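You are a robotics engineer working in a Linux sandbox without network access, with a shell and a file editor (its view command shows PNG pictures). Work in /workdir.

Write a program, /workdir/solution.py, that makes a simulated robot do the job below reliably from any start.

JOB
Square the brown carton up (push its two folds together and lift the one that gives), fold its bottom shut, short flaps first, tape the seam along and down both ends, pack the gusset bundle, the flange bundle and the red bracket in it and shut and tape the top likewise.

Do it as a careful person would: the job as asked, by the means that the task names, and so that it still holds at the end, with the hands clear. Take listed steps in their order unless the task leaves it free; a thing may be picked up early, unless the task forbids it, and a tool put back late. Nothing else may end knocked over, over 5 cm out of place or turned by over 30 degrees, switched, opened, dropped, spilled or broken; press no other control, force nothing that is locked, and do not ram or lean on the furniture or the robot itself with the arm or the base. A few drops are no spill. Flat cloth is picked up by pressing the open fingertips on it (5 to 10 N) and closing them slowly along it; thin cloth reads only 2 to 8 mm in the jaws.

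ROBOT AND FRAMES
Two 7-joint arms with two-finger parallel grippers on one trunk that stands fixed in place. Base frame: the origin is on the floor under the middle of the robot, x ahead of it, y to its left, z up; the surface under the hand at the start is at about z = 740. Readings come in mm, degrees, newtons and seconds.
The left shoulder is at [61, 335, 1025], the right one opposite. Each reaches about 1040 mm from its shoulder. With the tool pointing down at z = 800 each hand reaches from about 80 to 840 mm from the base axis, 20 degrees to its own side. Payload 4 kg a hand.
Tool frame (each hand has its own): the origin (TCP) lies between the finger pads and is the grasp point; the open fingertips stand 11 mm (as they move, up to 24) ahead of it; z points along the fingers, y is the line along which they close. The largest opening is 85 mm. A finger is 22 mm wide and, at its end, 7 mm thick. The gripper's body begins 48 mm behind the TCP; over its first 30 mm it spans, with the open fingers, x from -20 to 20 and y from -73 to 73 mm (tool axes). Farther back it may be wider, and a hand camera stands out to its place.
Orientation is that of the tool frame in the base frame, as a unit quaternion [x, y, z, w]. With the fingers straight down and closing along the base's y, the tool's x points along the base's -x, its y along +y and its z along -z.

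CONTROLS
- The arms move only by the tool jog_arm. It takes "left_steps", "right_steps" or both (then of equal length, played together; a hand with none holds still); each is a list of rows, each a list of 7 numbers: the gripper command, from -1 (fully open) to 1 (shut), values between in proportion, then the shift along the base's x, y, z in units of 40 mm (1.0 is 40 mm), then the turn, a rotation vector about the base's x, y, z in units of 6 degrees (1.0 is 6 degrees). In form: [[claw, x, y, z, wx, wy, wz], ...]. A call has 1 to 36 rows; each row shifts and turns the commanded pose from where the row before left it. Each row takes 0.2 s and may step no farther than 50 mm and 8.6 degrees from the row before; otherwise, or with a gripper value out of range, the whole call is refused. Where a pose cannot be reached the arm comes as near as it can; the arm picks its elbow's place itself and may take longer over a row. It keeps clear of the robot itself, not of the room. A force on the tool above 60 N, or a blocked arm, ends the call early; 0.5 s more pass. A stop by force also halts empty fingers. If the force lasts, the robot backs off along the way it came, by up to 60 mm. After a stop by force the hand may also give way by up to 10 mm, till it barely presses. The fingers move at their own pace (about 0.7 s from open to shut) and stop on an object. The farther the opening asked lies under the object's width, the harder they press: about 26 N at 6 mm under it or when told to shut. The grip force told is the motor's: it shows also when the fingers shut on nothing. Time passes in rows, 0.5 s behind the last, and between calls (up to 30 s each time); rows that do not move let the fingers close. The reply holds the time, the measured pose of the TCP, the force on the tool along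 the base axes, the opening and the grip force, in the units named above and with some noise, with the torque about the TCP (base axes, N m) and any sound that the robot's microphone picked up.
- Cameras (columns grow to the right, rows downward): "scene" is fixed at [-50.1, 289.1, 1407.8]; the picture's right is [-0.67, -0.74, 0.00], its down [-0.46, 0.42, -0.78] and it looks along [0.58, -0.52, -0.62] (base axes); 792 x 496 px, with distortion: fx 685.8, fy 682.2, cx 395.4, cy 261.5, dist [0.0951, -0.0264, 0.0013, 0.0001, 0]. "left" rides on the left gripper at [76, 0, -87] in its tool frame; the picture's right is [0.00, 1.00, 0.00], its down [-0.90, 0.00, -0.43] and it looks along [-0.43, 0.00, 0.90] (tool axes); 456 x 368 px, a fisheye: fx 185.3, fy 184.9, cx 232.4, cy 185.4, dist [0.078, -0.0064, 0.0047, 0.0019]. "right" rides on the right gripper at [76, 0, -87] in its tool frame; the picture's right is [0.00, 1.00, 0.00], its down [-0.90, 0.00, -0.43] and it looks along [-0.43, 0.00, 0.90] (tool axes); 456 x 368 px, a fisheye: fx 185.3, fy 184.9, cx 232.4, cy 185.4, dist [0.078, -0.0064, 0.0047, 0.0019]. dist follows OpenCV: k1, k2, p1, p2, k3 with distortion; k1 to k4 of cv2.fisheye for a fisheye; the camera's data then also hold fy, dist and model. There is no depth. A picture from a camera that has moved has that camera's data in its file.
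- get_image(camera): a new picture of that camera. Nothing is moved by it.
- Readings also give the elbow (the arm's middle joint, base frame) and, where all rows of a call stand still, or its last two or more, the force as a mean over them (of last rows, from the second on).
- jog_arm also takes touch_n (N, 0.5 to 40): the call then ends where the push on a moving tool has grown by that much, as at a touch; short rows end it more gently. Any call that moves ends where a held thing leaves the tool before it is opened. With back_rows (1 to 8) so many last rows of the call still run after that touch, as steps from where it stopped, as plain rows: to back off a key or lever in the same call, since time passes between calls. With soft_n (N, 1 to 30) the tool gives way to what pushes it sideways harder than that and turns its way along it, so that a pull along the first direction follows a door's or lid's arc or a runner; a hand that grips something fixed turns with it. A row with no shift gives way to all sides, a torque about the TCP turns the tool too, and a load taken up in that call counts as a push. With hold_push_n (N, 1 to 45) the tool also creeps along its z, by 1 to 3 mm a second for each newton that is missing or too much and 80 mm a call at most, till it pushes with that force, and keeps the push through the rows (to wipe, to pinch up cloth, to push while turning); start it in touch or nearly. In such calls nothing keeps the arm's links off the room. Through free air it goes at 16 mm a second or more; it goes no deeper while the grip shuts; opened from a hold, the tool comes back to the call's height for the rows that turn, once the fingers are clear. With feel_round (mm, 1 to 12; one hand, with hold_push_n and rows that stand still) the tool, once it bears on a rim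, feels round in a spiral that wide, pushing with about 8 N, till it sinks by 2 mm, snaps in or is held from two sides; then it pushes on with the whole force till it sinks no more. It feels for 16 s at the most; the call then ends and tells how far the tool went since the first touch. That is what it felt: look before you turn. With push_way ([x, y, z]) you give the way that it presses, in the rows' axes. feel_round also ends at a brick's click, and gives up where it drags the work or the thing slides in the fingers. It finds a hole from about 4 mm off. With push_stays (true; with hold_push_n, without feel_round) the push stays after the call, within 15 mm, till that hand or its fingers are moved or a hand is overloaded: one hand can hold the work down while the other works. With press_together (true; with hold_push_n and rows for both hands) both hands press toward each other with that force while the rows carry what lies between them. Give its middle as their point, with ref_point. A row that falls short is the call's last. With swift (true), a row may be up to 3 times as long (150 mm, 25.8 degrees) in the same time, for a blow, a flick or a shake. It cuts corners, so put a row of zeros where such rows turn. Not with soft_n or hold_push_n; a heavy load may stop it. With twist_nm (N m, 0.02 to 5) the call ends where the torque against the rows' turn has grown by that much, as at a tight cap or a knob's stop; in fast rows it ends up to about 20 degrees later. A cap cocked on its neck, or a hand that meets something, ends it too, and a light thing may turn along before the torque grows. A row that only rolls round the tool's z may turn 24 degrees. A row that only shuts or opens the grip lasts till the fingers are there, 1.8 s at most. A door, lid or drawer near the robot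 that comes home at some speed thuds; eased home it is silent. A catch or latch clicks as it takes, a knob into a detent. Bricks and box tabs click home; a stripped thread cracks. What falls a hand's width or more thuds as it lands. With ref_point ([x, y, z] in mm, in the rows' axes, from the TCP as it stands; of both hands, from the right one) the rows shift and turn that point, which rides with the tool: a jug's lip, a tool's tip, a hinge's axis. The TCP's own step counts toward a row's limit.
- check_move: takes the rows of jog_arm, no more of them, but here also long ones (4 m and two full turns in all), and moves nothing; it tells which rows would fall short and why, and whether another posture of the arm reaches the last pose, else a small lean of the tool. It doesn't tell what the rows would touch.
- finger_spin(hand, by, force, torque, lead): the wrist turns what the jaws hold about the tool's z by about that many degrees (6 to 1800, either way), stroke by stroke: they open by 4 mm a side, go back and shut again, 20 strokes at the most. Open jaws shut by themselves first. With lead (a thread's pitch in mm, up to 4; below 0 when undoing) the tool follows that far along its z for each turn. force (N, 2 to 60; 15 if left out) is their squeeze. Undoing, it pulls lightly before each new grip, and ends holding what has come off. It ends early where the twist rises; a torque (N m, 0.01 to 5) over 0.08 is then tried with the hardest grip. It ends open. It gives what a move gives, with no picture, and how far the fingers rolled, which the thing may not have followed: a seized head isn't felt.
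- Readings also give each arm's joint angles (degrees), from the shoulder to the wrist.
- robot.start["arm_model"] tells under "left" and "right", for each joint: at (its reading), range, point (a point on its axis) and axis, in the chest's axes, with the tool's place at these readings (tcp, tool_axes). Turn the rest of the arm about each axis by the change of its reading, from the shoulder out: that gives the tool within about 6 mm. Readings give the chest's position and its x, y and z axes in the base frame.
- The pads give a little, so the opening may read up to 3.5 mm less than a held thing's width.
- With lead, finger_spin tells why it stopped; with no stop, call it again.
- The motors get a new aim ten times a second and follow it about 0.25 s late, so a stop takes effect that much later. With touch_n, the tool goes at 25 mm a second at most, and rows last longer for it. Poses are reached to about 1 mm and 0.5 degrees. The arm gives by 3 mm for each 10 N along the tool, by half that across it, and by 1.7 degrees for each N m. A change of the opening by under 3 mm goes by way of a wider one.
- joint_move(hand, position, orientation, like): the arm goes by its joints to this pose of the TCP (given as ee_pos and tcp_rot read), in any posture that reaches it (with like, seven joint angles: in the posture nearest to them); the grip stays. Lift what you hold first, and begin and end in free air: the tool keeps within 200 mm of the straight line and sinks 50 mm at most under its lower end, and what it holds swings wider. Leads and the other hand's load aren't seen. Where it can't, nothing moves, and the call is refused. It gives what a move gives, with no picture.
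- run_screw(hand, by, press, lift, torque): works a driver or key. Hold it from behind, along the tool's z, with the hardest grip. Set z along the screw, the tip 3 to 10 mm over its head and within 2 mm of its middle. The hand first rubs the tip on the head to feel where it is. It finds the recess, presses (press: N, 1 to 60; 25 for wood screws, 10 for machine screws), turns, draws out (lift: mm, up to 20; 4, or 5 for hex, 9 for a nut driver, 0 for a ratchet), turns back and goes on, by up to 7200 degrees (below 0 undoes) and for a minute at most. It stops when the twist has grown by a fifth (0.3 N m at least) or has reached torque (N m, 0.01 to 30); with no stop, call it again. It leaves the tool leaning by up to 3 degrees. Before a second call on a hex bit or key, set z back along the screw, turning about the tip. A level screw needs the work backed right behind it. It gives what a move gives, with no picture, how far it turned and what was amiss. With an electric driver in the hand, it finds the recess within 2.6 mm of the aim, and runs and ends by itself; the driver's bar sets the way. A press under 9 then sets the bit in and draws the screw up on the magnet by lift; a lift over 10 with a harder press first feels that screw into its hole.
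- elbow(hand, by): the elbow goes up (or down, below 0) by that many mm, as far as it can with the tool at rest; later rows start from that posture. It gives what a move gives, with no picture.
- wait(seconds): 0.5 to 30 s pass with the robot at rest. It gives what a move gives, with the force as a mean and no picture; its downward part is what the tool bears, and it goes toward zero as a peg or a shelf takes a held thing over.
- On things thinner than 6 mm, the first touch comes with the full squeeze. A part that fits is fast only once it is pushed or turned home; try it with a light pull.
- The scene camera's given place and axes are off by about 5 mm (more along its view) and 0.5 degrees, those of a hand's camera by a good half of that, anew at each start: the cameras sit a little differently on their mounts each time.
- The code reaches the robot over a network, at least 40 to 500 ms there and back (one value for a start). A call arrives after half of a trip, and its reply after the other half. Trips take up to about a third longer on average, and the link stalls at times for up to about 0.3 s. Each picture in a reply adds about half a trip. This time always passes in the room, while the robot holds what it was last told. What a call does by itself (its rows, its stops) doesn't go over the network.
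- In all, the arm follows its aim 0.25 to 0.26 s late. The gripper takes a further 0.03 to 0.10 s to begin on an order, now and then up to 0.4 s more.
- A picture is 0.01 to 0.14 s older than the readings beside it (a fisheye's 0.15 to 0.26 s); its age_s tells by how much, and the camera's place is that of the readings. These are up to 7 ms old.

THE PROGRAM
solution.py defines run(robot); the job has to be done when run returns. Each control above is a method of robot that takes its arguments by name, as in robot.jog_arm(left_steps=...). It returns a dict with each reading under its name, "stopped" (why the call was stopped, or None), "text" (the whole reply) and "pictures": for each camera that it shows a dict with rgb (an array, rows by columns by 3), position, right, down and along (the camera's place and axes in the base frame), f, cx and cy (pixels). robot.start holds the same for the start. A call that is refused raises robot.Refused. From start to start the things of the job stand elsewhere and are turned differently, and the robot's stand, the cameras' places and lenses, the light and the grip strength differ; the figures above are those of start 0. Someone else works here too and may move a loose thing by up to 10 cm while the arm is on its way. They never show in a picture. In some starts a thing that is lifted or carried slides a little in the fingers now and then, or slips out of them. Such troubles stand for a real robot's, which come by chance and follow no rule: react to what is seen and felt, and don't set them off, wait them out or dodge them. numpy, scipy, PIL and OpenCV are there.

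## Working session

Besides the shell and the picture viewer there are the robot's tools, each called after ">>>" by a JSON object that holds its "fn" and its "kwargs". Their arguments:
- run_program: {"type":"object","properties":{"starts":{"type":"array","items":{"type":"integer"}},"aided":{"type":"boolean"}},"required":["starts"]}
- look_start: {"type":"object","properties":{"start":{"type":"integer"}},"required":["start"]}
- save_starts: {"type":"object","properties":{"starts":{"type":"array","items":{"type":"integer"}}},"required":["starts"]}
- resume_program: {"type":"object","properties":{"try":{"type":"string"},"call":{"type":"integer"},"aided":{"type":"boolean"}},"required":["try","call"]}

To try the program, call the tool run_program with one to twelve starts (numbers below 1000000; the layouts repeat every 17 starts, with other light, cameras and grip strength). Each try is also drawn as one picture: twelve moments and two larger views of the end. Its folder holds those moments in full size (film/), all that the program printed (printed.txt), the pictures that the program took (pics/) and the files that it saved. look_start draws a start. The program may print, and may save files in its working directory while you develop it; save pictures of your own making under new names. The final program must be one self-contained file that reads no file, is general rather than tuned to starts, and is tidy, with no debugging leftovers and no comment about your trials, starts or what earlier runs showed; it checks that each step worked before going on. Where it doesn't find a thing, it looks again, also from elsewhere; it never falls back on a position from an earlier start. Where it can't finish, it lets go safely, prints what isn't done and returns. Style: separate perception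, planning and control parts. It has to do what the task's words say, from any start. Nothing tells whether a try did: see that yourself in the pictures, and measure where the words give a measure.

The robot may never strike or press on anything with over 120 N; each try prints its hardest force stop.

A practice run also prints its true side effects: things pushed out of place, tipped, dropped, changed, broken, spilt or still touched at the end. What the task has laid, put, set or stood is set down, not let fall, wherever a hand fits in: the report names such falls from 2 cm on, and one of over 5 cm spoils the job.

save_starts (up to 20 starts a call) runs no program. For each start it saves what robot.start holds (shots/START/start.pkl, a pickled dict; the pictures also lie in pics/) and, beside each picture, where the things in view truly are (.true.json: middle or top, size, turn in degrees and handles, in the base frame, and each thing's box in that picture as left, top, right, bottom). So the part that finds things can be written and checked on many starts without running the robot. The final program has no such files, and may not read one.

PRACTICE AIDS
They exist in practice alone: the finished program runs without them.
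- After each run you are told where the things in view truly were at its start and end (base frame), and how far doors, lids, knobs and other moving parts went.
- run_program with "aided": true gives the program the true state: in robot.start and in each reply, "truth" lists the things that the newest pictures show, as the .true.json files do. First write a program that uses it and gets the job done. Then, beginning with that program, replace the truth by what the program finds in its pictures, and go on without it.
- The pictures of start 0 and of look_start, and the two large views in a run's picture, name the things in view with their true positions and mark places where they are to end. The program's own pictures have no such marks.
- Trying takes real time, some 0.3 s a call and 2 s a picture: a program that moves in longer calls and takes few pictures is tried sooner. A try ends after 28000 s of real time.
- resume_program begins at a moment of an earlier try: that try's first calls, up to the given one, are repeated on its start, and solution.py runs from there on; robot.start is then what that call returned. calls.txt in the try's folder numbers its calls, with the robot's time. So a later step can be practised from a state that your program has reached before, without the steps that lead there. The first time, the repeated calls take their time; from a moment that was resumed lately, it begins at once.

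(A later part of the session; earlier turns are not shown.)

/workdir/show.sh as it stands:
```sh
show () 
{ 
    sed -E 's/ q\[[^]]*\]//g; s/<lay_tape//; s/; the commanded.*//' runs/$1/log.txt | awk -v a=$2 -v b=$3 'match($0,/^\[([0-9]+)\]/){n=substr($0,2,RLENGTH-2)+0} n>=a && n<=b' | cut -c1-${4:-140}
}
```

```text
truly, parts that move: brown carton back top flap turns from 90 (shut) to 0 (open) degrees: 0 at the start, 0 to 1.6 on the way, 0.4 at the end; brown carton front top flap turns from 90 (shut) to 0 (open) degrees: 0 at the start, 0 to 1.5 on the way, 1.2 at the end; brown carton left top flap turns from 90 (shut) to 0 (open) degrees: 0 at the start, -0.1 to 0 on the way, -0.1 at the end; brown carton back wall turns from 90 (shut) to 0 (open) degrees: 178 at the start, 45 to 178 on the way, 92.6 at the end; brown carton right top flap turns from 90 (shut) to 0 (open) degrees: -0 at the start, -0 to -0 on the way, -0 at the end; brown carton left wall turns from 90 (shut) to 0 (open) degrees: 2 at the start, 2 to 135 on the way, 87.4 at the end; brown carton right wall turns from 90 (shut) to 0 (open) degrees: 2 at the start, 2 to 135 on the way, 87.4 at the end; brown carton back bottom flap turns from 90 (shut) to 0 (open) degrees: 0 at the start, 0 to 90.5 on the way, 53 at the end
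Trying to look: the tape gun is not to be seen.
Trying to put back: the tape gun is not to be seen.
Trying to put back: the tape gun is not to be seen.
Not yet done: put back.
Trying to put back: the tape gun is not to be seen.
Not yet done: put back.
Trying to put back: the right hand cannot get to where it is needed.
Not yet done: put back.
The carton is packed, shut and taped.

start 129: the program ran to its end; ended at 656 s after 261 calls; force stops 0; side effects: none; picture: runs/065_start129/film.png
truly, at the start (base frame, mm): brown carton middle [458.0, -94.0, 742.0], turned -76.0 degrees; gusset bundle middle [661.0, 127.0, 754.0], turned 86.0 degrees; brown carton inside top [417.0, -104.0, 818.0], turned -76.0 degrees; flange bundle middle [567.0, 133.0, 757.0], turned 86.0 degrees; red bracket middle [472.0, 140.0, 763.0], turned 86.0 degrees; brown carton back wall middle [494.0, -240.0, 751.0], turned to 178.0 degrees (shut 90.0, open 0.0); brown carton back bottom flap middle [410.0, -260.0, 751.0], turned to 0.0 degrees (shut 90.0, open 0.0); brown carton back top flap middle [578.0, -219.0, 751.0], turned to 0.0 degrees (shut 90.0, open 0.0); brown carton front bottom flap middle [374.0, -115.0, 742.0], turned to 0.0 degrees (shut 90.0, open 0.0); brown carton left wall middle [450.0, -60.0, 748.0], turned to 2.0 degrees (shut 90.0, open 0.0); brown carton front top flap middle [542.0, -73.0, 742.0], turned to 0.0 degrees (shut 90.0, open 0.0); carton leaflet middle [754.0, -243.0, 873.0], turned -85.0 degrees; brown carton left bottom flap middle [369.0, -80.0, 748.0], turned to 0.0 degrees (shut 90.0, open 0.0); brown carton left top flap middle [530.0, -40.0, 748.0], turned to 0.0 degrees (shut 90.0, open 0.0); red tape gun middle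 [450.0, -487.0, 769.0], turned 13.0 degrees; green goods tray middle [567.0, 133.0, 745.0], turned 86.0 degrees
truly, at the end (base frame, mm): brown carton middle [313.0, -144.0, 864.0], turned -117.0 degrees; gusset bundle middle [662.0, 127.0, 754.0], turned 87.0 degrees; flange bundle middle [567.0, 133.0, 757.0], turned 86.0 degrees; red bracket middle [472.0, 140.0, 763.0], turned 86.0 degrees; brown carton back bottom flap middle [420.0, -205.0, 935.0], turned to 52.9 degrees (shut 90.0, open 0.0); brown carton front bottom flap middle [341.0, -157.0, 935.0], turned to 52.9 degrees (shut 90.0, open 0.0); brown carton right bottom flap middle [348.0, -248.0, 904.0], turned to 96.9 degrees (shut 90.0, open 0.0); brown carton left bottom flap middle [412.0, -115.0, 905.0], turned to 94.6 degrees (shut 90.0, open 0.0); brown carton back wall middle [447.0, -219.0, 864.0], turned to 92.6 degrees (shut 90.0, open 0.0); brown carton right wall middle [330.0, -281.0, 864.0], turned to 87.4 degrees (shut 90.0, open 0.0); brown carton left wall middle [431.0, -82.0, 864.0], turned to 87.4 degrees (shut 90.0, open 0.0); brown carton right top flap middle [330.0, -281.0, 782.0], turned to 0.1 degrees (shut 90.0, open 0.0); brown carton front top flap middle [314.0, -144.0, 778.0], turned to 1.1 degrees (shut 90.0, open 0.0); brown carton left top flap middle [431.0, -82.0, 782.0], turned to -0.1 degrees (shut 90.0, open 0.0); green goods tray middle [567.0, 133.0, 745.0], turned 86.0 degrees; red tape gun middle [441.0, -489.0, 769.0], turned 12.0 degrees
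truly, parts that move: brown carton back wall turns from 90 (shut) to 0 (open) degrees: 178 at the start, 45 to 178 on the way, 92.6 at the end; brown carton back bottom flap turns from 90 (shut) to 0 (open) degrees: 0 at the start, 0 to 90.6 on the way, 52.9 at the end; brown carton back top flap turns from 90 (shut) to 0 (open) degrees: 0 at the start, -0.1 to 1.4 on the way, 0 at the end; brown carton front bottom flap turns from 90 (shut) to 0 (open) degrees: 0 at the start, 0 to 90.5 on the way, 52.9 at the end; brown carton left wall turns from 90 (shut) to 0 (open) degrees: 2 at the start, 2 to 135 on the way, 87.4 at the end; brown carton front top flap turns from 90 (shut) to 0 (open) degrees: 0 at the start, 0 to 1.7 on the way, 1.1 at the end; brown carton left bottom flap turns from 90 (shut) to 0 (open) degrees: 0 at the start, 0 to 156.5 on the way, 94.6 at the end; brown carton left top flap turns from 90 (shut) to 0 (open) degrees: 0 at the start, -0.1 to 0 on the way, -0.1 at the end
The carton is packed, shut and taped.

start 130: the program ran to its end; ended at 396 s after 142 calls; force stops 0; side effects: none; picture: runs/065_start130/film.png
truly, at the start (base frame, mm): brown carton middle [533.0, -165.0, 742.0], turned -83.0 degrees; gusset bundle middle [536.0, 22.0, 754.0], turned -3.0 degrees; brown carton inside top [491.0, -170.0, 818.0], turned -83.0 degrees; flange bundle middle [541.0, 117.0, 757.0], turned -3.0 degrees; red bracket middle [545.0, 212.0, 763.0], turned -3.0 degrees; green goods tray middle [541.0, 117.0, 745.0], turned -3.0 degrees; brown carton back wall middle [550.0, -314.0, 751.0], turned to 178.0 degrees (shut 90.0, open 0.0); brown carton right wall middle [554.0, -349.0, 744.0], turned to 2.0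 degrees (shut 90.0, open 0.0); brown carton back bottom flap middle [465.0, -324.0, 751.0], turned to 0.0 degrees (shut 90.0, open 0.0); brown carton right bottom flap middle [472.0, -359.0, 744.0], turned to -0.0 degrees (shut 90.0, open 0.0); brown carton back top flap middle [636.0, -304.0, 751.0], turned to -0.0 degrees (shut 90.0, open 0.0); brown carton right top flap middle [636.0, -340.0, 744.0], turned to -0.0 degrees (shut 90.0, open 0.0); brown carton front bottom flap middle [447.0, -175.0, 742.0], turned to 0.0 degrees (shut 90.0, open 0.0); carton leaflet middle [805.0, -285.0, 873.0], turned -101.0 degrees; brown carton left wall middle [529.0, -131.0, 748.0], turned to 2.0 degrees (shut 90.0, open 0.0); brown carton front top flap middle [619.0, -155.0, 742.0], turned to 0.0 degrees (shut 90.0, open 0.0)
truly, at the end (base frame, mm): brown carton middle [296.0, -148.0, 864.0], turned -114.0 degrees; gusset bundle middle [536.0, 22.0, 754.0], turned -3.0 degrees; brown carton inside top [366.0, -180.0, 906.0], turned -114.0 degrees; flange bundle middle [541.0, 117.0, 757.0], turned -3.0 degrees; red bracket middle [545.0, 212.0, 763.0], turned -3.0 degrees; brown carton left bottom flap middle [394.0, -114.0, 904.0], turned to 95.8 degrees (shut 90.0, open 0.0); brown carton back bottom flap middle [406.0, -204.0, 935.0], turned to 53.0 degrees (shut 90.0, open 0.0); brown carton left wall middle [411.0, -81.0, 864.0], turned to 87.4 degrees (shut 90.0, open 0.0); brown carton front bottom flap middle [324.0, -161.0, 935.0], turned to 53.1 degrees (shut 90.0, open 0.0); brown carton back wall middle [434.0, -217.0, 864.0], turned to 92.6 degrees (shut 90.0, open 0.0); brown carton right bottom flap middle [336.0, -251.0, 903.0], turned to 98.1 degrees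 (shut 90.0, open 0.0); red tape gun middle [534.0, -53.0, 781.0], turned -92.0 degrees; brown carton left top flap middle [411.0, -81.0, 782.0], turned to 0.0 degrees (shut 90.0, open 0.0); brown carton back top flap middle [434.0, -217.0, 778.0], turned to 0.0 degrees (shut 90.0, open 0.0); brown carton right wall middle [319.0, -285.0, 864.0], turned to 87.4 degrees (shut 90.0, open 0.0); green goods tray middle [541.0, 117.0, 745.0], turned -3.0 degrees
truly, parts that move: brown carton back wall turns from 90 (shut) to 0 (open) degrees: 178 at the start, 45 to 178 on the way, 92.6 at the end; brown carton right wall turns from 90 (shut) to 0 (open) degrees: 2 at the start, 2 to 135 on the way, 87.4 at the end; brown carton back bottom flap turns from 90 (shut) to 0 (open) degrees: 0 at the start, 0 to 90.5 on the way, 53 at the end; brown carton right bottom flap turns from 90 (shut) to 0 (open) degrees: -0 at the start, -0 to 161.4 on the way, 98.1 at the end; brown carton back top flap turns from 90 (shut) to 0 (open) degrees: -0 at the start, -1.4 to 1 on the way, 0 at the end; brown carton right top flap turns from 90 (shut) to 0 (open) degrees: -0 at the start, -0 to -0 on the way, 0 at the end; brown carton front bottom flap turns from 90 (shut) to 0 (open) degrees: 0 at the start, 0 to 90.4 on the way, 53.1 at the end; brown carton left wall turns from 90 (shut) to 0 (open) degrees: 2 at the start, 2 to 135 on the way, 87.4 at the end
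Trying to square the carton up: there was no room for the fingers beside a fold.
Not yet done: square the carton up.
Trying to put back: the right hand cannot get to where it is needed.
Not yet done: put back.
Trying to put back: the right hand cannot get to where it is needed.
Not yet done: put back.
Trying to put back: the right hand cannot get to where it is needed.
Not yet done: put back.
The carton is packed, shut and taped.

start 131: the program ran to its end; ended at 777 s after 292 calls; force stops 0; side effects: none; picture: runs/065_start131/film.png
truly, at the start (base frame, mm): brown carton middle [366.0, -110.0, 742.0], turned -75.0 degrees; gusset bundle middle [629.0, 166.0, 754.0], turned 96.0 degrees; brown carton inside top [325.0, -121.0, 818.0], turned -75.0 degrees; flange bundle middle [534.0, 156.0, 757.0], turned 96.0 degrees; red bracket middle [440.0, 145.0, 763.0], turned 96.0 degrees; green goods tray middle [534.0, 156.0, 745.0], turned 96.0 degrees; brown carton back top flap middle [487.0, -234.0, 751.0], turned to 0.0 degrees (shut 90.0, open 0.0); brown carton back wall middle [404.0, -256.0, 751.0], turned to 178.0 degrees (shut 90.0, open 0.0); brown carton left top flap middle [437.0, -56.0, 748.0], turned to 0.0 degrees (shut 90.0, open 0.0); carton leaflet middle [733.0, -210.0, 873.0], turned -110.0 degrees; brown carton back bottom flap middle [320.0, -277.0, 751.0], turned to 0.0 degrees (shut 90.0, open 0.0); brown carton front top flap middle [449.0, -89.0, 742.0], turned to 0.0 degrees (shut 90.0, open 0.0); brown carton left wall middle [357.0, -76.0, 748.0], turned to 2.0 degrees (shut 90.0, open 0.0); brown carton front bottom flap middle [282.0, -132.0, 742.0], turned to 0.0 degrees (shut 90.0, open 0.0);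 brown carton left bottom flap middle [277.0, -97.0, 748.0], turned to 0.0 degrees (shut 90.0, open 0.0)
truly, at the end (base frame, mm): brown carton middle [356.0, -180.0, 864.0], turned -155.0 degrees; gusset bundle middle [629.0, 166.0, 754.0], turned 96.0 degrees; brown carton inside top [389.0, -250.0, 906.0], turned -155.0 degrees; flange bundle middle [534.0, 158.0, 757.0], turned 97.0 degrees; red bracket middle [440.0, 145.0, 763.0], turned 96.0 degrees; brown carton front bottom flap middle [369.0, -208.0, 935.0], turned to 53.1 degrees (shut 90.0, open 0.0); brown carton back bottom flap middle [403.0, -294.0, 935.0], turned to 53.1 degrees (shut 90.0, open 0.0); brown carton left bottom flap middle [452.0, -218.0, 904.0], turned to 96.4 degrees (shut 90.0, open 0.0); brown carton right bottom flap middle [320.0, -284.0, 904.0], turned to 96.8 degrees (shut 90.0, open 0.0); brown carton back wall middle [415.0, -322.0, 864.0], turned to 92.6 degrees (shut 90.0, open 0.0); brown carton left wall middle [487.0, -204.0, 864.0], turned to 87.4 degrees (shut 90.0, open 0.0); brown carton right wall middle [285.0, -299.0, 864.0], turned to 87.4 degrees (shut 90.0, open 0.0); brown carton front top flap middle [356.0, -180.0, 778.0], turned to -0.3 degrees (shut 90.0, open 0.0); brown carton back top flap middle [415.0, -321.0, 778.0], turned to 1.1 degrees (shut 90.0, open 0.0); brown carton left top flap middle [486.0, -204.0, 782.0], turned to 1.3 degrees (shut 90.0, open 0.0); brown carton right top flap middle [285.0, -299.0, 782.0], turned to -0.0 degrees (shut 90.0, open 0.0)
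truly, parts that move: brown carton back top flap turns from 90 (shut) to 0 (open) degrees: 0 at the start, 0 to 1.8 on the way, 1.1 at the end; brown carton back wall turns from 90 (shut) to 0 (open) degrees: 178 at the start, 45 to 178 on the way, 92.6 at the end; brown carton left top flap turns from 90 (shut) to 0 (open) degrees: 0 at the start, 0 to 1.5 on the way, 1.3 at the end; brown carton back bottom flap turns from 90 (shut) to 0 (open) degrees: 0 at the start, 0 to 90.6 on the way, 53.1 at the end; brown carton front top flap turns from 90 (shut) to 0 (open) degrees: 0 at the start, -0.6 to 0.6 on the way, -0.3 at the end; brown carton left wall turns from 90 (shut) to 0 (open) degrees: 2 at the start, 2 to 135 on the way, 87.4 at the end; brown carton front bottom flap turns from 90 (shut) to 0 (open) degrees: 0 at the start, 0 to 90.5 on the way, 53.1 at the end; brown carton left bottom flap turns from 90 (shut) to 0 (open) degrees: 0 at the start, 0 to 158.5 on the way, 96.4 at the end
The carton is packed, shut and taped.

start 132: the program ran to its end; ended at 463 s after 181 calls; force stops 0; side effects: none; picture: runs/065_start132/film.png
truly, at the start (base frame, mm): brown carton middle [414.0, -178.0, 742.0], turned -90.0 degrees; gusset bundle middle [397.0, 185.0, 754.0], turned -137.0 degrees; brown carton inside top [372.0, -178.0, 818.0], turned -90.0 degrees; flange bundle middle [461.0, 115.0, 757.0], turned -137.0 degrees; red bracket middle [526.0, 45.0, 763.0], turned -137.0 degrees; green goods tray middle [461.0, 115.0, 745.0], turned -137.0 degrees; brown carton back top flap middle [501.0, -328.0, 751.0], turned to 0.0 degrees (shut 90.0, open 0.0); brown carton back wall middle [415.0, -328.0, 751.0], turned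 to 178.0 degrees (shut 90.0, open 0.0); brown carton right top flap middle [497.0, -363.0, 744.0], turned to -0.0 degrees (shut 90.0, open 0.0); brown carton right wall middle [415.0, -363.0, 744.0], turned to 2.0 degrees (shut 90.0, open 0.0); brown carton front top flap middle [500.0, -178.0, 742.0], turned to 0.0 degrees (shut 90.0, open 0.0); brown carton left top flap middle [496.0, -143.0, 748.0], turned to 0.0 degrees (shut 90.0, open 0.0); brown carton left wall middle [414.0, -143.0, 748.0], turned to 2.0 degrees (shut 90.0, open 0.0); brown carton back bottom flap middle [328.0, -328.0, 751.0], turned to 0.0 degrees (shut 90.0, open 0.0); brown carton right bottom flap middle [332.0, -363.0, 744.0], turned to -0.0 degrees (shut 90.0, open 0.0); brown carton front bottom flap middle [328.0, -178.0, 742.0], turned to 0.0 degrees (shut 90.0, open 0.0)
truly, at the end (base frame, mm): brown carton middle [295.0, -227.0, 864.0], turned -144.0 degrees; gusset bundle middle [397.0, 185.0, 754.0], turned -137.0 degrees; brown carton inside top [341.0, -289.0, 906.0], turned -144.0 degrees; flange bundle middle [461.0, 115.0, 757.0], turned -137.0 degrees; red bracket middle [526.0, 45.0, 763.0], turned -137.0 degrees; brown carton left bottom flap middle [397.0, -246.0, 904.0], turned to 95.7 degrees (shut 90.0, open 0.0); brown carton front bottom flap middle [313.0, -252.0, 935.0], turned to 53.1 degrees (shut 90.0, open 0.0); brown carton left wall middle [428.0, -225.0, 864.0], turned to 87.4 degrees (shut 90.0, open 0.0); red tape gun middle [437.0, -27.0, 769.0], turned -79.0 degrees; brown carton back bottom flap middle [363.0, -330.0, 935.0], turned to 53.1 degrees (shut 90.0, open 0.0); green goods tray middle [461.0, 115.0, 745.0], turned -137.0 degrees;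 brown carton left top flap middle [427.0, -225.0, 782.0], turned to 1.5 degrees (shut 90.0, open 0.0); brown carton right bottom flap middle [279.0, -336.0, 905.0], turned to 95.6 degrees (shut 90.0, open 0.0); brown carton front top flap middle [295.0, -227.0, 778.0], turned to -0.2 degrees (shut 90.0, open 0.0); brown carton back wall middle [381.0, -355.0, 864.0], turned to 92.6 degrees (shut 90.0, open 0.0); brown carton right wall middle [248.0, -357.0, 864.0], turned to 87.4 degrees (shut 90.0, open 0.0)
truly, parts that move: brown carton back top flap turns from 90 (shut) to 0 (open) degrees: 0 at the start, -0.3 to 1.4 on the way, 1.4 at the end; brown carton back wall turns from 90 (shut) to 0 (open) degrees: 178 at the start, 45 to 178 on the way, 92.6 at the end; brown carton right top flap turns from 90 (shut) to 0 (open) degrees: -0 at the start, -0 to -0 on the way, -0 at the end; brown carton right wall turns from 90 (shut) to 0 (open) degrees: 2 at the start, 2 to 135 on the way, 87.4 at the end; brown carton front top flap turns from 90 (shut) to 0 (open) degrees: 0 at the start, -0.2 to 0.4 on the way, -0.2 at the end; brown carton left top flap turns from 90 (shut) to 0 (open) degrees: 0 at the start, 0 to 1.5 on the way, 1.5 at the end; brown carton left wall turns from 90 (shut) to 0 (open) degrees: 2 at the start, 2 to 135 on the way, 87.4 at the end; brown carton back bottom flap turns from 90 (shut) to 0 (open) degrees: 0 at the start, 0 to 90.5 on the way, 53.1 at the end
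Trying to put back: the right hand cannot get to where it is needed.
Not yet done: put back.
Trying to put back: the right hand cannot get to where it is needed.
Not yet done: put back.
Trying to put back: the right hand cannot get to where it is needed.
Not yet done: put back.
The carton is packed, shut and taped.

start 133: the program ran to its end; ended at 713 s after 267 calls; force stops 0; side effects: none; picture: runs/065_start133/film.png
truly, at the start (base frame, mm): brown carton middle [488.0, -124.0, 742.0], turned -75.0 degrees; gusset bundle middle [370.0, 203.0, 754.0], turned -87.0 degrees; brown carton inside top [448.0, -135.0, 818.0], turned -75.0 degrees; flange bundle middle [465.0, 207.0, 757.0], turned -87.0 degrees; red bracket middle [560.0, 211.0, 763.0], turned -87.0 degrees; green goods tray middle [465.0, 207.0, 745.0], turned -87.0 degrees; brown carton back wall middle [527.0, -269.0, 751.0], turned to 178.0 degrees (shut 90.0, open 0.0); brown carton back bottom flap middle [444.0, -291.0, 751.0], turned to 0.0 degrees (shut 90.0, open 0.0); brown carton back top flap middle [610.0, -246.0, 751.0], turned to 0.0 degrees (shut 90.0, open 0.0); brown carton left wall middle [479.0, -90.0, 748.0], turned to 2.0 degrees (shut 90.0, open 0.0); brown carton front bottom flap middle [405.0, -146.0, 742.0], turned to 0.0 degrees (shut 90.0, open 0.0); brown carton left bottom flap middle [400.0, -111.0, 748.0], turned to 0.0 degrees (shut 90.0, open 0.0); brown carton front top flap middle [572.0, -101.0, 742.0], turned to 0.0 degrees (shut 90.0, open 0.0); brown carton left top flap middle [559.0, -69.0, 748.0], turned to 0.0 degrees (shut 90.0, open 0.0); red tape gun middle [482.0, -471.0, 769.0], turned -6.0 degrees; carton leaflet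 middle [836.0, -70.0, 873.0], turned -83.0 degrees
truly, at the end (base frame, mm): brown carton middle [377.0, -162.0, 864.0], turned -142.0 degrees; gusset bundle middle [370.0, 203.0, 754.0], turned -87.0 degrees; brown carton inside top [425.0, -222.0, 906.0], turned -142.0 degrees; flange bundle middle [465.0, 207.0, 757.0], turned -87.0 degrees; red bracket middle [560.0, 211.0, 763.0], turned -87.0 degrees; brown carton front bottom flap middle [396.0, -186.0, 935.0], turned to 53.2 degrees (shut 90.0, open 0.0); brown carton back bottom flap middle [454.0, -258.0, 935.0], turned to 53.2 degrees (shut 90.0, open 0.0); brown carton right bottom flap middle [367.0, -268.0, 903.0], turned to 97.1 degrees (shut 90.0, open 0.0); brown carton left bottom flap middle [483.0, -177.0, 904.0], turned to 96.9 degrees (shut 90.0, open 0.0); brown carton right wall middle [337.0, -292.0, 864.0], turned to 90.3 degrees (shut 90.0, open 0.0); brown carton back wall middle [473.0, -282.0, 864.0], turned to 89.7 degrees (shut 90.0, open 0.0); brown carton left wall middle [513.0, -153.0, 864.0], turned to 90.3 degrees (shut 90.0, open 0.0); brown carton right top flap middle [337.0, -292.0, 782.0], turned to 0.0 degrees (shut 90.0, open 0.0); brown carton front top flap middle [377.0, -162.0, 778.0], turned to 0.3 degrees (shut 90.0, open 0.0); brown carton left top flap middle [512.0, -153.0, 782.0], turned to 1.5 degrees (shut 90.0, open 0.0); green goods tray middle [465.0, 207.0, 745.0], turned -87.0 degrees
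truly, parts that move: brown carton back wall turns from 90 (shut) to 0 (open) degrees: 178 at the start, 45 to 178 on the way, 89.7 at the end; brown carton back bottom flap turns from 90 (shut) to 0 (open) degrees: 0 at the start, 0 to 90.5 on the way, 53.2 at the end; brown carton back top flap turns from 90 (shut) to 0 (open) degrees: 0 at the start, 0 to 1.4 on the way, 0.7 at the end; brown carton left wall turns from 90 (shut) to 0 (open) degrees: 2 at the start, 2 to 135 on the way, 90.3 at the end; brown carton front bottom flap turns from 90 (shut) to 0 (open) degrees: 0 at the start, 0 to 90.5 on the way, 53.2 at the end; brown carton left bottom flap turns from 90 (shut) to 0 (open) degrees: 0 at the start, 0 to 159.4 on the way, 96.9 at the end; brown carton front top flap turns from 90 (shut) to 0 (open) degrees: 0 at the start, -0.1 to 0.7 on the way, 0.3 at the end; brown carton left top flap turns from 90 (shut) to 0 (open) degrees: 0 at the start, 0 to 1.5 on the way, 1.5 at the end
Not yet done: stand it bottom up.
The carton is packed, shut and taped.

start 134: the program ran to its end; ended at 656 s after 249 calls; force stops 0; side effects: none; picture: runs/065_start134/film.png
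truly, at the start (base frame, mm): brown carton middle [441.0, -180.0, 742.0], turned -90.0 degrees; gusset bundle middle [406.0, 61.0, 754.0], turned -56.0 degrees; brown carton inside top [398.0, -180.0, 818.0], turned -90.0 degrees; flange bundle middle [485.0, 114.0, 757.0], turned -56.0 degrees; red bracket middle [564.0, 168.0, 763.0], turned -56.0 degrees; brown carton back wall middle [441.0, -330.0, 751.0], turned to 178.0 degrees (shut 90.0, open 0.0); brown carton back top flap middle [527.0, -330.0, 751.0], turned to 0.0 degrees (shut 90.0, open 0.0); brown carton right wall middle [441.0, -365.0, 744.0], turned to 2.0 degrees (shut 90.0, open 0.0); brown carton right top flap middle [523.0, -365.0, 744.0], turned to -0.0 degrees (shut 90.0, open 0.0); brown carton back bottom flap middle [354.0, -330.0, 751.0], turned to 0.0 degrees (shut 90.0, open 0.0); brown carton front top flap middle [527.0, -180.0, 742.0], turned to 0.0 degrees (shut 90.0, open 0.0); brown carton left wall middle [441.0, -145.0, 748.0], turned to 2.0 degrees (shut 90.0, open 0.0); brown carton right bottom flap middle [358.0, -365.0, 744.0], turned to -0.0 degrees (shut 90.0, open 0.0); brown carton left top flap middle [523.0, -145.0, 748.0], turned to 0.0 degrees (shut 90.0, open 0.0); green goods tray middle [485.0, 114.0, 745.0], turned -56.0 degrees; brown carton front bottom flap middle [354.0, -180.0, 742.0], turned to 0.0 degrees (shut 90.0, open 0.0)
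truly, at the end (base frame, mm): brown carton middle [346.0, -148.0, 864.0], turned -129.0 degrees; gusset bundle middle [406.0, 61.0, 754.0], turned -56.0 degrees; brown carton inside top [406.0, -196.0, 906.0], turned -129.0 degrees; flange bundle middle [485.0, 114.0, 757.0], turned -56.0 degrees; red bracket middle [564.0, 168.0, 763.0], turned -56.0 degrees; brown carton left bottom flap middle [449.0, -140.0, 904.0], turned to 96.6 degrees (shut 90.0, open 0.0); brown carton left wall middle [474.0, -111.0, 864.0], turned to 87.4 degrees (shut 90.0, open 0.0); brown carton front bottom flap middle [370.0, -167.0, 935.0], turned to 53.2 degrees (shut 90.0, open 0.0); brown carton back bottom flap middle [438.0, -230.0, 935.0], turned to 53.2 degrees (shut 90.0, open 0.0); brown carton left top flap middle [474.0, -112.0, 782.0], turned to 1.4 degrees (shut 90.0, open 0.0); brown carton back wall middle [462.0, -249.0, 864.0], turned to 92.6 degrees (shut 90.0, open 0.0); green goods tray middle [485.0, 114.0, 745.0], turned -56.0 degrees; brown carton right bottom flap middle [359.0, -257.0, 903.0], turned to 97.8 degrees (shut 90.0, open 0.0); brown carton front top flap middle [347.0, -148.0, 778.0], turned to 0.7 degrees (shut 90.0, open 0.0); red tape gun middle [528.0, -264.0, 827.0], turned -102.0 degrees; brown carton back top flap middle [461.0, -249.0, 778.0], turned to 0.2 degrees (shut 90.0, open 0.0)
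truly, parts that move: brown carton back wall turns from 90 (shut) to 0 (open) degrees: 178 at the start, 45 to 178 on the way, 92.6 at the end; brown carton back top flap turns from 90 (shut) to 0 (open) degrees: 0 at the start, 0 to 2.7 on the way, 0.2 at the end; brown carton right wall turns from 90 (shut) to 0 (open) degrees: 2 at the start, 2 to 135 on the way, 87.4 at the end; brown carton right top flap turns from 90 (shut) to 0 (open) degrees: -0 at the start, -0 to -0 on the way, -0 at the end; brown carton back bottom flap turns from 90 (shut) to 0 (open) degrees: 0 at the start, 0 to 90.6 on the way, 53.2 at the end; brown carton front top flap turns from 90 (shut) to 0 (open) degrees: 0 at the start, -1.3 to 0.7 on the way, 0.7 at the end; brown carton left wall turns from 90 (shut) to 0 (open) degrees: 2 at the start, 2 to 135 on the way, 87.4 at the end; brown carton right bottom flap turns from 90 (shut) to 0 (open) degrees: -0 at the start, -0 to 160.8 on the way, 97.8 at the end
Trying to look: the tape gun is not to be seen.
Trying to put back: the tape gun is no longer where it was seen.
Not yet done: put back.
Trying to put back: the tape gun is not to be seen.
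Trying to put back: the tape gun is not to be seen.
Not yet done: put back.
Trying to put back: the tape gun is not to be seen.
Trying to put back: the tape gun is not to be seen.
Not yet done: put back.
The carton is packed, shut and taped.

start 135: the program ran to its end; ended at 547 s after 210 calls; force stops 0; side effects: none; picture: runs/065_start135/film.png
truly, at the start (base frame, mm): brown carton middle [396.0, -166.0, 742.0], turned -109.0 degrees; gusset bundle middle [680.0, 192.0, 754.0], turned 90.0 degrees; brown carton inside top [356.0, -152.0, 818.0], turned -109.0 degrees; flange bundle middle [585.0, 192.0, 757.0], turned 90.0 degrees; red bracket middle [490.0, 192.0, 763.0], turned 90.0 degrees; green goods tray middle [585.0, 192.0, 745.0], turned 90.0 degrees; brown carton left wall middle [407.0, -132.0, 748.0], turned to 2.0 degrees (shut 90.0, open 0.0); brown carton left top flap middle [485.0, -160.0, 748.0], turned to 0.0 degrees (shut 90.0, open 0.0); brown carton front top flap middle [477.0, -194.0, 742.0], turned to 0.0 degrees (shut 90.0, open 0.0); brown carton left bottom flap middle [329.0, -105.0, 748.0], turned to 0.0 degrees (shut 90.0, open 0.0); brown carton back wall middle [346.0, -307.0, 751.0], turned to 178.0 degrees (shut 90.0, open 0.0); brown carton front bottom flap middle [314.0, -137.0, 742.0], turned to 0.0 degrees (shut 90.0, open 0.0); brown carton back top flap middle [428.0, -336.0, 751.0], turned to 0.0 degrees (shut 90.0, open 0.0); brown carton back bottom flap middle [265.0, -278.0, 751.0], turned to 0.0 degrees (shut 90.0, open 0.0); brown carton right wall middle [334.0, -340.0, 744.0], turned to 2.0 degrees (shut 90.0, open 0.0); brown carton right top flap middle [412.0, -367.0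, 744.0], turned to -0.0 degrees (shut 90.0, open 0.0)
truly, at the end (base frame, mm): brown carton middle [296.0, -232.0, 864.0], turned -141.0 degrees; gusset bundle middle [680.0, 192.0, 754.0], turned 90.0 degrees; brown carton inside top [344.0, -292.0, 906.0], turned -141.0 degrees; flange bundle middle [585.0, 192.0, 757.0], turned 90.0 degrees; red bracket middle [490.0, 192.0, 763.0], turned 90.0 degrees; brown carton left bottom flap middle [398.0, -247.0, 905.0], turned to 94.4 degrees (shut 90.0, open 0.0); brown carton front bottom flap middle [315.0, -256.0, 935.0], turned to 53.0 degrees (shut 90.0, open 0.0); brown carton left wall middle [429.0, -224.0, 864.0], turned to 87.4 degrees (shut 90.0, open 0.0); brown carton back bottom flap middle [368.0, -332.0, 935.0], turned to 53.1 degrees (shut 90.0, open 0.0); red tape gun middle [463.0, -59.0, 769.0], turned -75.0 degrees; brown carton left top flap middle [428.0, -225.0, 782.0], turned to 1.4 degrees (shut 90.0, open 0.0); brown carton right bottom flap middle [285.0, -342.0, 904.0], turned to 95.9 degrees (shut 90.0, open 0.0); brown carton back wall middle [387.0, -356.0, 864.0], turned to 92.6 degrees (shut 90.0, open 0.0); brown carton front top flap middle [296.0, -232.0, 778.0], turned to -0.3 degrees (shut 90.0, open 0.0); green goods tray middle [585.0, 192.0, 745.0], turned 90.0 degrees; brown carton right wall middle [254.0, -364.0, 864.0], turned to 87.4 degrees (shut 90.0, open 0.0)
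truly, parts that move: brown carton left wall turns from 90 (shut) to 0 (open) degrees: 2 at the start, 2 to 135 on the way, 87.4 at the end; brown carton left top flap turns from 90 (shut) to 0 (open) degrees: 0 at the start, 0 to 1.4 on the way, 1.4 at the end; brown carton front top flap turns from 90 (shut) to 0 (open) degrees: 0 at the start, -0.5 to 0.8 on the way, -0.3 at the end; brown carton left bottom flap turns from 90 (shut) to 0 (open) degrees: 0 at the start, 0 to 155.3 on the way, 94.4 at the end; brown carton back wall turns from 90 (shut) to 0 (open) degrees: 178 at the start, 45 to 178 on the way, 92.6 at the end; brown carton front bottom flap turns from 90 (shut) to 0 (open) degrees: 0 at the start, 0 to 90.4 on the way, 53 at the end; brown carton back top flap turns from 90 (shut) to 0 (open) degrees: 0 at the start, -0.2 to 2.1 on the way, 0.6 at the end; brown carton back bottom flap turns from 90 (shut) to 0 (open) degrees: 0 at the start, 0 to 90.5 on the way, 53.1 at the end
Trying to put back: the right hand cannot get to where it is needed.
Not yet done: put back.
Trying to put back: the right hand cannot get to where it is needed.
Not yet done: put back.
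Trying to put back: the right hand cannot get to where it is needed.
Not yet done: put back.
The carton is packed, shut and taped.
```

```bash
cd /workdir && for s in 126 127 128 129 130 131 132 133 134 135; do echo "#### $s"; grep -E "=== drop|@@|PRINT" runs/065_start$s/log.txt | grep -v "Not yet\|packed" | uniq | cut -c1-170; done
```

```text
#### 126
=== drop to 1 from call 60
   @@ landed to 1 {'centre': [605.0, -27.0, 792.0], 'yaw': -131.0, 'tilt': 90, 'handles': [[667.0, 44.0, 780.0]]}
=== drop to 0.75 from call 150
   @@ landed to 0.75 {'centre': [629.0, -483.0, 769.0], 'yaw': 21.0, 'tilt': 0, 'handles': [[548.0, -533.0, 769.0]]}
=== drop to 0.97 from call 216
   @@ landed to 0.97 {'centre': [769.0, -22.0, 767.0], 'yaw': -110.0, 'tilt': 176, 'handles': [[818.0, 59.0, 761.0]]}
PRINT Trying to put back: the right hand cannot get to where it is needed.
   @@ stuck {'centre': [769.0, -22.0, 767.0], 'yaw': -110.0, 'tilt': 176, 'handles': [[818.0, 59.0, 761.0]]}
#### 127
=== drop to 1 from call 61
   @@ landed to 1 {'centre': [581.0, -36.0, 777.0], 'yaw': -163.0, 'tilt': 12, 'handles': [[665.0, 8.0, 783.0]]}
=== drop to 0.8 from call 121
   @@ landed to 0.8 {'centre': [519.0, -39.0, 789.0], 'yaw': -41.0, 'tilt': 90, 'handles': [[449.0, 23.0, 772.0]]}
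PRINT Trying to put back: the left hand cannot get to where it is needed.
   @@ stuck {'centre': [519.0, -39.0, 789.0], 'yaw': -41.0, 'tilt': 90, 'handles': [[449.0, 23.0, 772.0]]}
#### 128
=== drop to 0.97 from call 62
PRINT Trying to look: the tape gun is not to be seen.
   @@ landed to 0.97 {'centre': [699.0, 80.0, 794.0], 'yaw': -79.0, 'tilt': 122, 'handles': [[690.0, 173.0, 777.0]]}
PRINT Trying to put back: the tape gun is not to be seen.
PRINT Trying to put back: the right hand cannot get to where it is needed.
   @@ stuck {'centre': [699.0, 80.0, 794.0], 'yaw': -79.0, 'tilt': 122, 'handles': [[690.0, 173.0, 777.0]]}
#### 129
=== drop to 0.95 from call 60
   @@ landed to 0.95 {'centre': [611.0, 40.0, 778.0], 'yaw': -136.0, 'tilt': 9, 'handles': [[666.0, 116.0, 789.0]]}
=== drop back 0.66 from call 125
   @@ landed back 0.66 {'centre': [408.0, -497.0, 769.0], 'yaw': 26.0, 'tilt': 0, 'handles': [[331.0, -553.0, 769.0]]}
=== drop to 0.78 from call 184
   @@ landed to 0.78 {'centre': [617.0, -80.0, 792.0], 'yaw': -110.0, 'tilt': 90, 'handles': [[650.0, 8.0, 780.0]]}
#### 130
PRINT Trying to square the carton up: there was no room for the fingers beside a fold.
=== drop to 0.77 from call 74
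   @@ landed to 0.77 {'centre': [534.0, -53.0, 781.0], 'yaw': -92.0, 'tilt': 12, 'handles': [[520.0, 40.0, 796.0]]}
PRINT Trying to put back: the right hand cannot get to where it is needed.
   @@ stuck {'centre': [534.0, -53.0, 781.0], 'yaw': -92.0, 'tilt': 12, 'handles': [[520.0, 40.0, 796.0]]}
#### 131
=== drop to 0.68 from call 61
   @@ landed to 0.68 {'centre': [600.0, -111.0, 789.0], 'yaw': -107.0, 'tilt': 90, 'handles': [[628.0, -22.0, 772.0]]}
=== drop to 1 from call 147
   @@ landed to 1 {'centre': [466.0, -2.0, 769.0], 'yaw': -136.0, 'tilt': 0, 'handles': [[521.0, 76.0, 769.0]]}
=== drop to 0.83 from call 207
   @@ landed to 0.83 {'centre': [673.0, -53.0, 789.0], 'yaw': -104.0, 'tilt': 90, 'handles': [[695.0, 38.0, 772.0]]}
#### 132
=== drop to 0.74 from call 59
   @@ landed to 0.74 None
=== drop to 0.98 from call 119
   @@ landed to 0.98 {'centre': [437.0, -27.0, 769.0], 'yaw': -79.0, 'tilt': 0, 'handles': [[401.0, 62.0, 769.0]]}
PRINT Trying to put back: the right hand cannot get to where it is needed.
   @@ stuck {'centre': [437.0, -27.0, 769.0], 'yaw': -79.0, 'tilt': 0, 'handles': [[401.0, 62.0, 769.0]]}
#### 133
=== drop back 0.66 from call 77
   @@ landed back 0.66 {'centre': [362.0, -613.0, 767.0], 'yaw': 9.0, 'tilt': 174, 'handles': [[267.0, -610.0, 758.0]]}
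=== drop to 1 from call 154
   @@ landed to 1 {'centre': [411.0, -59.0, 769.0], 'yaw': -36.0, 'tilt': 0, 'handles': [[326.0, -17.0, 769.0]]}
=== drop to 0.72 from call 200
   @@ landed to 0.72 {'centre': [543.0, -492.0, 769.0], 'yaw': -8.0, 'tilt': 0, 'handles': [[448.0, -496.0, 769.0]]}
#### 134
=== drop to 1 from call 59
   @@ landed to 1 {'centre': [525.0, 3.0, 773.0], 'yaw': -145.0, 'tilt': 9, 'handles': [[592.0, 71.0, 775.0]]}
=== drop to 0.7 from call 119
PRINT Trying to look: the tape gun is not to be seen.
   @@ landed to 0.7 {'centre': [528.0, -264.0, 827.0], 'yaw': -102.0, 'tilt': 90, 'handles': [[538.0, -216.0, 908.0]]}
PRINT Trying to put back: the tape gun is no longer where it was seen.
PRINT Trying to put back: the tape gun is not to be seen.
   @@ stuck {'centre': [528.0, -264.0, 827.0], 'yaw': -102.0, 'tilt': 90, 'handles': [[538.0, -216.0, 908.0]]}
#### 135
=== drop to 0.8 from call 61
   @@ landed to 0.8 {'centre': [653.0, -34.0, 767.0], 'yaw': -108.0, 'tilt': 176, 'handles': [[698.0, 50.0, 761.0]]}
=== drop to 1 from call 141
   @@ landed to 1 {'centre': [463.0, -59.0, 769.0], 'yaw': -75.0, 'tilt': 0, 'handles': [[423.0, 27.0, 769.0]]}
PRINT Trying to put back: the right hand cannot get to where it is needed.
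   @@ stuck {'centre': [463.0, -59.0, 769.0], 'yaw': -75.0, 'tilt': 0, 'handles': [[423.0, 27.0, 769.0]]}
```

```bash
cd /workdir && . show.sh; show 065_start132 142 160 300; echo; show 065_start135 166 182 300; echo; show 065_start130 98 112 300; echo; show 065_start127 140 170 300
```

```text
[142] take_gun 400s | r [477 -650 866] F[0.7 -0.1 -4.2] g22/21 
   @143 hold [[0.99, 0.99]] (44.6, array([-54.3, -17.5,   1.7])) TRUE 45.4 [-53.8 -17.1   0.3]
[144] 408s | r [519 -205 1150] F[0. 0.1 -4.7] g22/22 
[145] 410s | r [558 -110 1049] F[-0.1 -0.4 0.3] g38/0 !! heard: thud
[146] 412s | r [558 -110 1049] F[0.1 0.1 -1.4] g0/17 
[147] withdraw 415s | r [574 -96 1115] F[0.9 0.7 -0.1] g0/18 !! right hand out of reach, approached as far as the arm can: row 8 (row 8: joint 6 at its end (1 is at the shoulder); short by 10.0 
[148] put_gun_down 417s | r [573 -96 1115] F[0.5 -0.2 -0.6] g58/0 
[149] search<look_for_gun joint_move 422s | r [516 -129 1075] F[-0.2 0.2 0.6] g58/0 
[150] search<look_for_gun 423s | l [400 144 1074] F[-0.7 1.1 -0.3] g55/0 | r [516 -129 1075] F[-0.8 -1. -0.8] g85/0 
   @151 find_gun [[0.7, 0.64], [0.95, 0.77]] ('[439 -25 769] 281.2', 'lie', [0])  ERR [-2  3  0] 0.2 tilt 0
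   @@ landed to 0.98 {'centre': [437.0, -27.0, 769.0], 'yaw': -79.0, 'tilt': 0, 'handles': [[401.0, 62.0, 769.0]]}
[153] search<look_for_gun 428s | l [400 144 1074] F[0.2 -0.9 -0.3] g55/0 | r [403 -53 1074] F[-1.3 0.5 0.3] g85/0 
   @154 find_gun [[0.97, 0.66]] ('[439 -24 769] -78.7', 'lie', [0])  ERR [-3  2  0] 0.3 tilt 0
[155] take_gun<fetch_gun 431s | r [405 -2 1075] F[-0.2 0. -0.3] g59/0 !! right hand out of reach, approached as far as the arm can: row 8 (row 8: the arm would meet the other arm; short by 4.0 mm and 5.0
[156] take_gun<fetch_gun 434s | r [405 3 1057] F[0.1 1.1 -0.2] g59/0 !! right hand out of reach, approached as far as the arm can: row 2 (row 2: the arm would meet the other arm; short by 15.0 mm and 5.
[157] take_gun<fetch_gun 435s | r [405 3 1057] F[-0.1 0.1 0.3] g59/0 !! right hand out of reach, approached as far as the arm can: row 1 (row 1: the arm would meet the other arm; short by 23.0 mm and 7.
[158] take_gun<fetch_gun 436s | r [405 3 1057] F[-0.6 0.5 0. ] g59/0 !! right hand out of reach, approached as far as the arm can: row 1 (row 1: the arm would meet the other arm; short by 23.0 mm and 7.
[159] take_gun<fetch_gun 436s | r [405 3 1057] F[0.4 -0.6 0.4] g59/0 !! right hand out of reach, approached as far as the arm can: row 1 (row 1: the arm would meet the other arm; short by 25.0 mm and 7.
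PRINT Trying to put back: the right hand cannot get to where it is needed.
[160] search<look_for_gun 439s | l [400 144 1074] F[-0.6 -0.7 0.5] g55/0 | r [404 -54 1075] F[-0.3 -0.2 0.5] g85/0 
   @161 find_gun [[0.98]] ('[439 -24 769] -78.7', 'lie', [0])  ERR [-3  2  0] 0.3 tilt 0
PRINT Not yet done: put back.

[167] 479s | r [513 -144 1134] F[0.5 1. -3.9] g22/29 
[168] 482s | r [556 -107 1048] F[-1.2 -0.5 0.5] g39/0 !! heard: thud
[169] 484s | r [556 -107 1048] F[-0.3 0.2 -0.4] g0/24 
[170] withdraw 486s | r [572 -94 1114] F[-0.4 0.4 0.2] g0/24 !! right hand out of reach, approached as far as the arm can: row 8 (row 8: joint 6 at its end (1 is at the shoulder); short by 11.0 
[171] put_gun_down 488s | r [572 -94 1115] F[-0.5 0. 0.4] g58/0 
[172] search<look_for_gun joint_move 492s | r [515 -126 1075] F[-0.7 1.1 -0.1] g58/0 
[173] search<look_for_gun 494s | l [400 145 1075] F[0.5 -1. 0.6] g55/0 | r [515 -126 1075] F[-0.4 -0.2 -0.2] g85/0 
   @174 find_gun [[0.96]] ('[463 -57 769] -75.9', 'lie', [0])  ERR [-2  0  0] -0.9 tilt 0
   @@ landed to 1 {'centre': [463.0, -59.0, 769.0], 'yaw': -75.0, 'tilt': 0, 'handles': [[423.0, 27.0, 769.0]]}
[176] search<look_for_gun 497s | l [400 145 1075] F[0.1 -0.1 0.4] g55/0 | r [427 -83 1075] F[0.7 -0.2 0.3] g85/0 
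   @177 find_gun [[0.98]] ('[463 -58 769] -75.5', 'lie', [0])  ERR [-1  0  0] -0.5 tilt 0
[178] take_gun<fetch_gun 500s | r [425 -20 1075] F[-0.5 0.1 -0.4] g59/0 !! right hand out of reach, approached as far as the arm can: row 9 (row 9: the arm would meet the other arm; short by 4.0 mm and 4.0
[179] take_gun<fetch_gun 503s | r [424 -9 1019] F[-0.3 -0.1 0.1] g59/0 !! right hand out of reach, approached as far as the arm can: row 2 (row 2: the arm would meet the other arm; short by 11.0 mm and 2.
[180] take_gun<fetch_gun 504s | r [424 -9 1019] F[-1. -0.4 0. ] g59/0 !! right hand out of reach, approached as far as the arm can: row 1 (row 1: the arm would meet the other arm; short by 36.0 mm and 8.
[181] take_gun<fetch_gun 505s | r [424 -9 1019] F[0.6 -0.9 -0.3] g59/0 !! right hand out of reach, approached as far as the arm can: row 1 (row 1: the arm would meet the other arm; short by 36.0 mm and 8.
[182] take_gun<fetch_gun 506s | r [424 -9 1019] F[0.7 0.5 -0.4] g59/0 !! right hand out of reach, approached as far as the arm can: row 1 (row 1: the arm would meet the other arm; short by 37.0 mm and 8.
PRINT Trying to put back: the right hand cannot get to where it is needed.

[98] grip_lightly<take_gun 304s | r [431 -662 772] F[-0.4 0.2 0.2] g22/10 
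[99] take_gun 307s | r [468 -648 865] F[-0.2 0.5 -4.4] g22/10 
[100] take_gun 309s | r [468 -648 866] F[-0.1 0.3 -3.8] g22/25 
   @101 hold [[0.99, 0.96]] (41.3, array([-54.4, -17.5,   1.4])) TRUE 42.0 [-53.1 -17.7  -1.2]
[102] 318s | r [523 -233 1160] F[0.4 -0.4 0. ] g38/0 !! heard: thud
[103] 320s | r [523 -233 1160] F[0.2 -0.1 -0.4] g0/20 
[104] withdraw 322s | r [537 -221 1168] F[0. -0.5 1.3] g0/20 
[105] put_gun_down 324s | r [537 -221 1168] F[-0.3 -0.3 0.2] g58/0 
[106] search<look_for_gun 328s | l [400 146 1076] F[-0.2 -0.2 -0.8] g56/0 | r [478 -243 1074] F[-0.3 -0.4 -0.4] g85/0 
   @107 find_gun [[0.95, 0.9]] ('[538 -54 769] 269.5', 'lie', [0])  ERR [  1   4 -12] 1.5 tilt 12
   @@ landed to 0.77 {'centre': [534.0, -53.0, 781.0], 'yaw': -92.0, 'tilt': 12, 'handles': [[520.0, 40.0, 796.0]]}
[109] search<look_for_gun 331s | l [400 146 1076] F[-0.1 0.5 0.8] g56/0 | r [500 -78 1076] F[-0.4 0.5 0.2] g85/0 
   @110 find_gun [[0.98, 0.78]] ('[538 -54 769] 269.7', 'lie', [0])  ERR [  1   4 -12] 1.7 tilt 12
[111] take_gun<fetch_gun joint_move 339s | r [472 -18 1075] F[0.7 -0.3 0.3] g85/0 
[112] take_gun<fetch_gun 340s | r [472 -18 1075] F[-0.4 -0.4 -0.9] g58/0 

[140] take_gun 405s | r [438 -649 1075] F[-0.7 -0.3 1.1] g58/0 
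[141] take_gun 407s | r [433 -649 877] F[-0.3 0.8 -0.9] g58/0 
[142] take_gun 409s | r [438 -648 877] F[-0.6 -0.5 -0.4] g58/0 
   @143 find_gun_again [[1.0, 0.64]] ('[ 518 -619  769] 9.2', 'lie', [0])  ERR [-1  2  0] 0.2 tilt 0
[144] take_gun 411s | r [458 -646 828] F[0.9 0.5 0.2] g58/0 
[145] take_gun 413s | r [453 -647 830] F[-0.4 0.1 -0.3] g58/0 
[146] take_gun 416s | r [475 -645 776] F[-0.8 -0.1 0. ] g58/0 
[147] grip_lightly<take_gun 418s | r [475 -645 776] F[-0.3 0.8 0.2] g22/8 
[148] take_gun 421s | r [515 -639 867] F[0. -0.2 -3.9] g22/8 
[149] take_gun 423s | r [515 -639 867] F[-0.5 0.2 -4. ] g22/26 
   @150 hold [[0.98, 0.98]] (50.3, array([-53.9, -17.5,  -0.4])) TRUE 48.7 [-56.1 -17.5   3.1]
[151] 432s | r [518 -179 1144] F[-0.2 -0.7 0.2] g38/0 !! heard: thud
[152] 434s | r [517 -179 1144] F[0.7 0. 0.2] g0/22 
[153] withdraw 436s | r [532 -168 1173] F[-0.2 0.2 0.9] g0/21 
[154] put_gun_down 438s | r [532 -168 1173] F[0.1 -0.7 -0.5] g58/0 
[155] search<look_for_gun 442s | l [400 144 1073] F[0.3 0.1 0.8] g55/0 | r [476 -193 1075] F[-0.4 0.1 -0.4] g85/0 
   @156 find_gun [[0.59], [0.49, 0.49]] None  TRUE [519 -39 789] -41.0 tilt 90
[157] search<look_for_gun 445s | l [400 144 1073] F[1.4 -0.8 -0.1] g55/0 | r [449 -73 1074] F[-0.3 -0.1 0.5] g85/0 
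   @158 find_gun [[0.61], [0.53, 0.51]] None  TRUE [519 -39 789] -41.0 tilt 90
[159] search<look_for_gun 449s | l [400 144 1073] F[-0.2 -0.6 -0.4] g55/0 | r [444 -315 1074] F[-0.3 0.3 0.6] g85/0 
   @160 find_gun [[0.71], [0.57, 0.56]] None  TRUE [519 -39 789] -41.0 tilt 90
[161] search<look_for_gun 452s | l [400 144 1073] F[1. 0. 0.1] g55/0 | r [585 -191 1072] F[0.7 0.5 -0.2] g85/0 
   @162 find_gun [[0.69, 0.64], [0.96, 0.81]] ('[521 -36 769] 317.9', 'lie', [3])  ERR [  0   4 -20] -1.1 tilt 90
   @@ landed to 0.8 {'centre': [519.0, -39.0, 789.0], 'yaw': -41.0, 'tilt': 90, 'handles': [[449.0, 23.0, 772.0]]}
[164] search<look_for_gun 456s | l [400 144 1073] F[-0.2 0.7 -0.3] g55/0 | r [484 -60 1070] F[-0.4 -0.8 -0.1] g85/0 
[165] search<look_for_gun 458s | l [400 144 1073] F[-0.7 0.4 -0.5] g55/0 | r [484 -61 1076] F[-0.9 0.3 0.4] g85/0 
   @166 find_gun [[0.64], [0.54, 0.53]] None  TRUE [519 -39 789] -41.0 tilt 90
[167] search<look_for_gun 461s | l [399 154 1071] F[-7.5 23.3 1. ] g53/0 | r [467 48 1075] F[7.6 -24.8 -0.7] g82/0 
[168] search<look_for_gun 462s | l [399 156 1070] F[-12.4 28.9 0.1] g52/0 | r [467 51 1075] F[11.3 -29.5 0. ] g82/0 !! left hand out of reach, approached as far as the arm can: row 1 (row 1: the arm would meet the other arm; short by 10.0 mm and 1.0
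[169] search<look_for_gun 463s | l [399 156 1070] F[-11.7 30.4 -1. ] g52/0 | r [467 52 1075] F[11.5 -29.5 0.3] g82/0 !! left hand out of reach, approached as far as the arm can: row 1 (row 1: the arm would meet the other arm; short by 14.0 mm and 2.0
[170] search<look_for_gun 464s | l [399 156 1070] F[-11.3 30.4 -0.1] g52/0 | r [467 52 1075] F[11.6 -29.5 -0.9] g82/0 !! left hand out of reach, approached as far as the arm can: row 1 (row 1: the arm would meet the other arm; short by 12.0 mm and 2.0
PRINT Trying to put back: the left hand cannot get to where it is needed.
```

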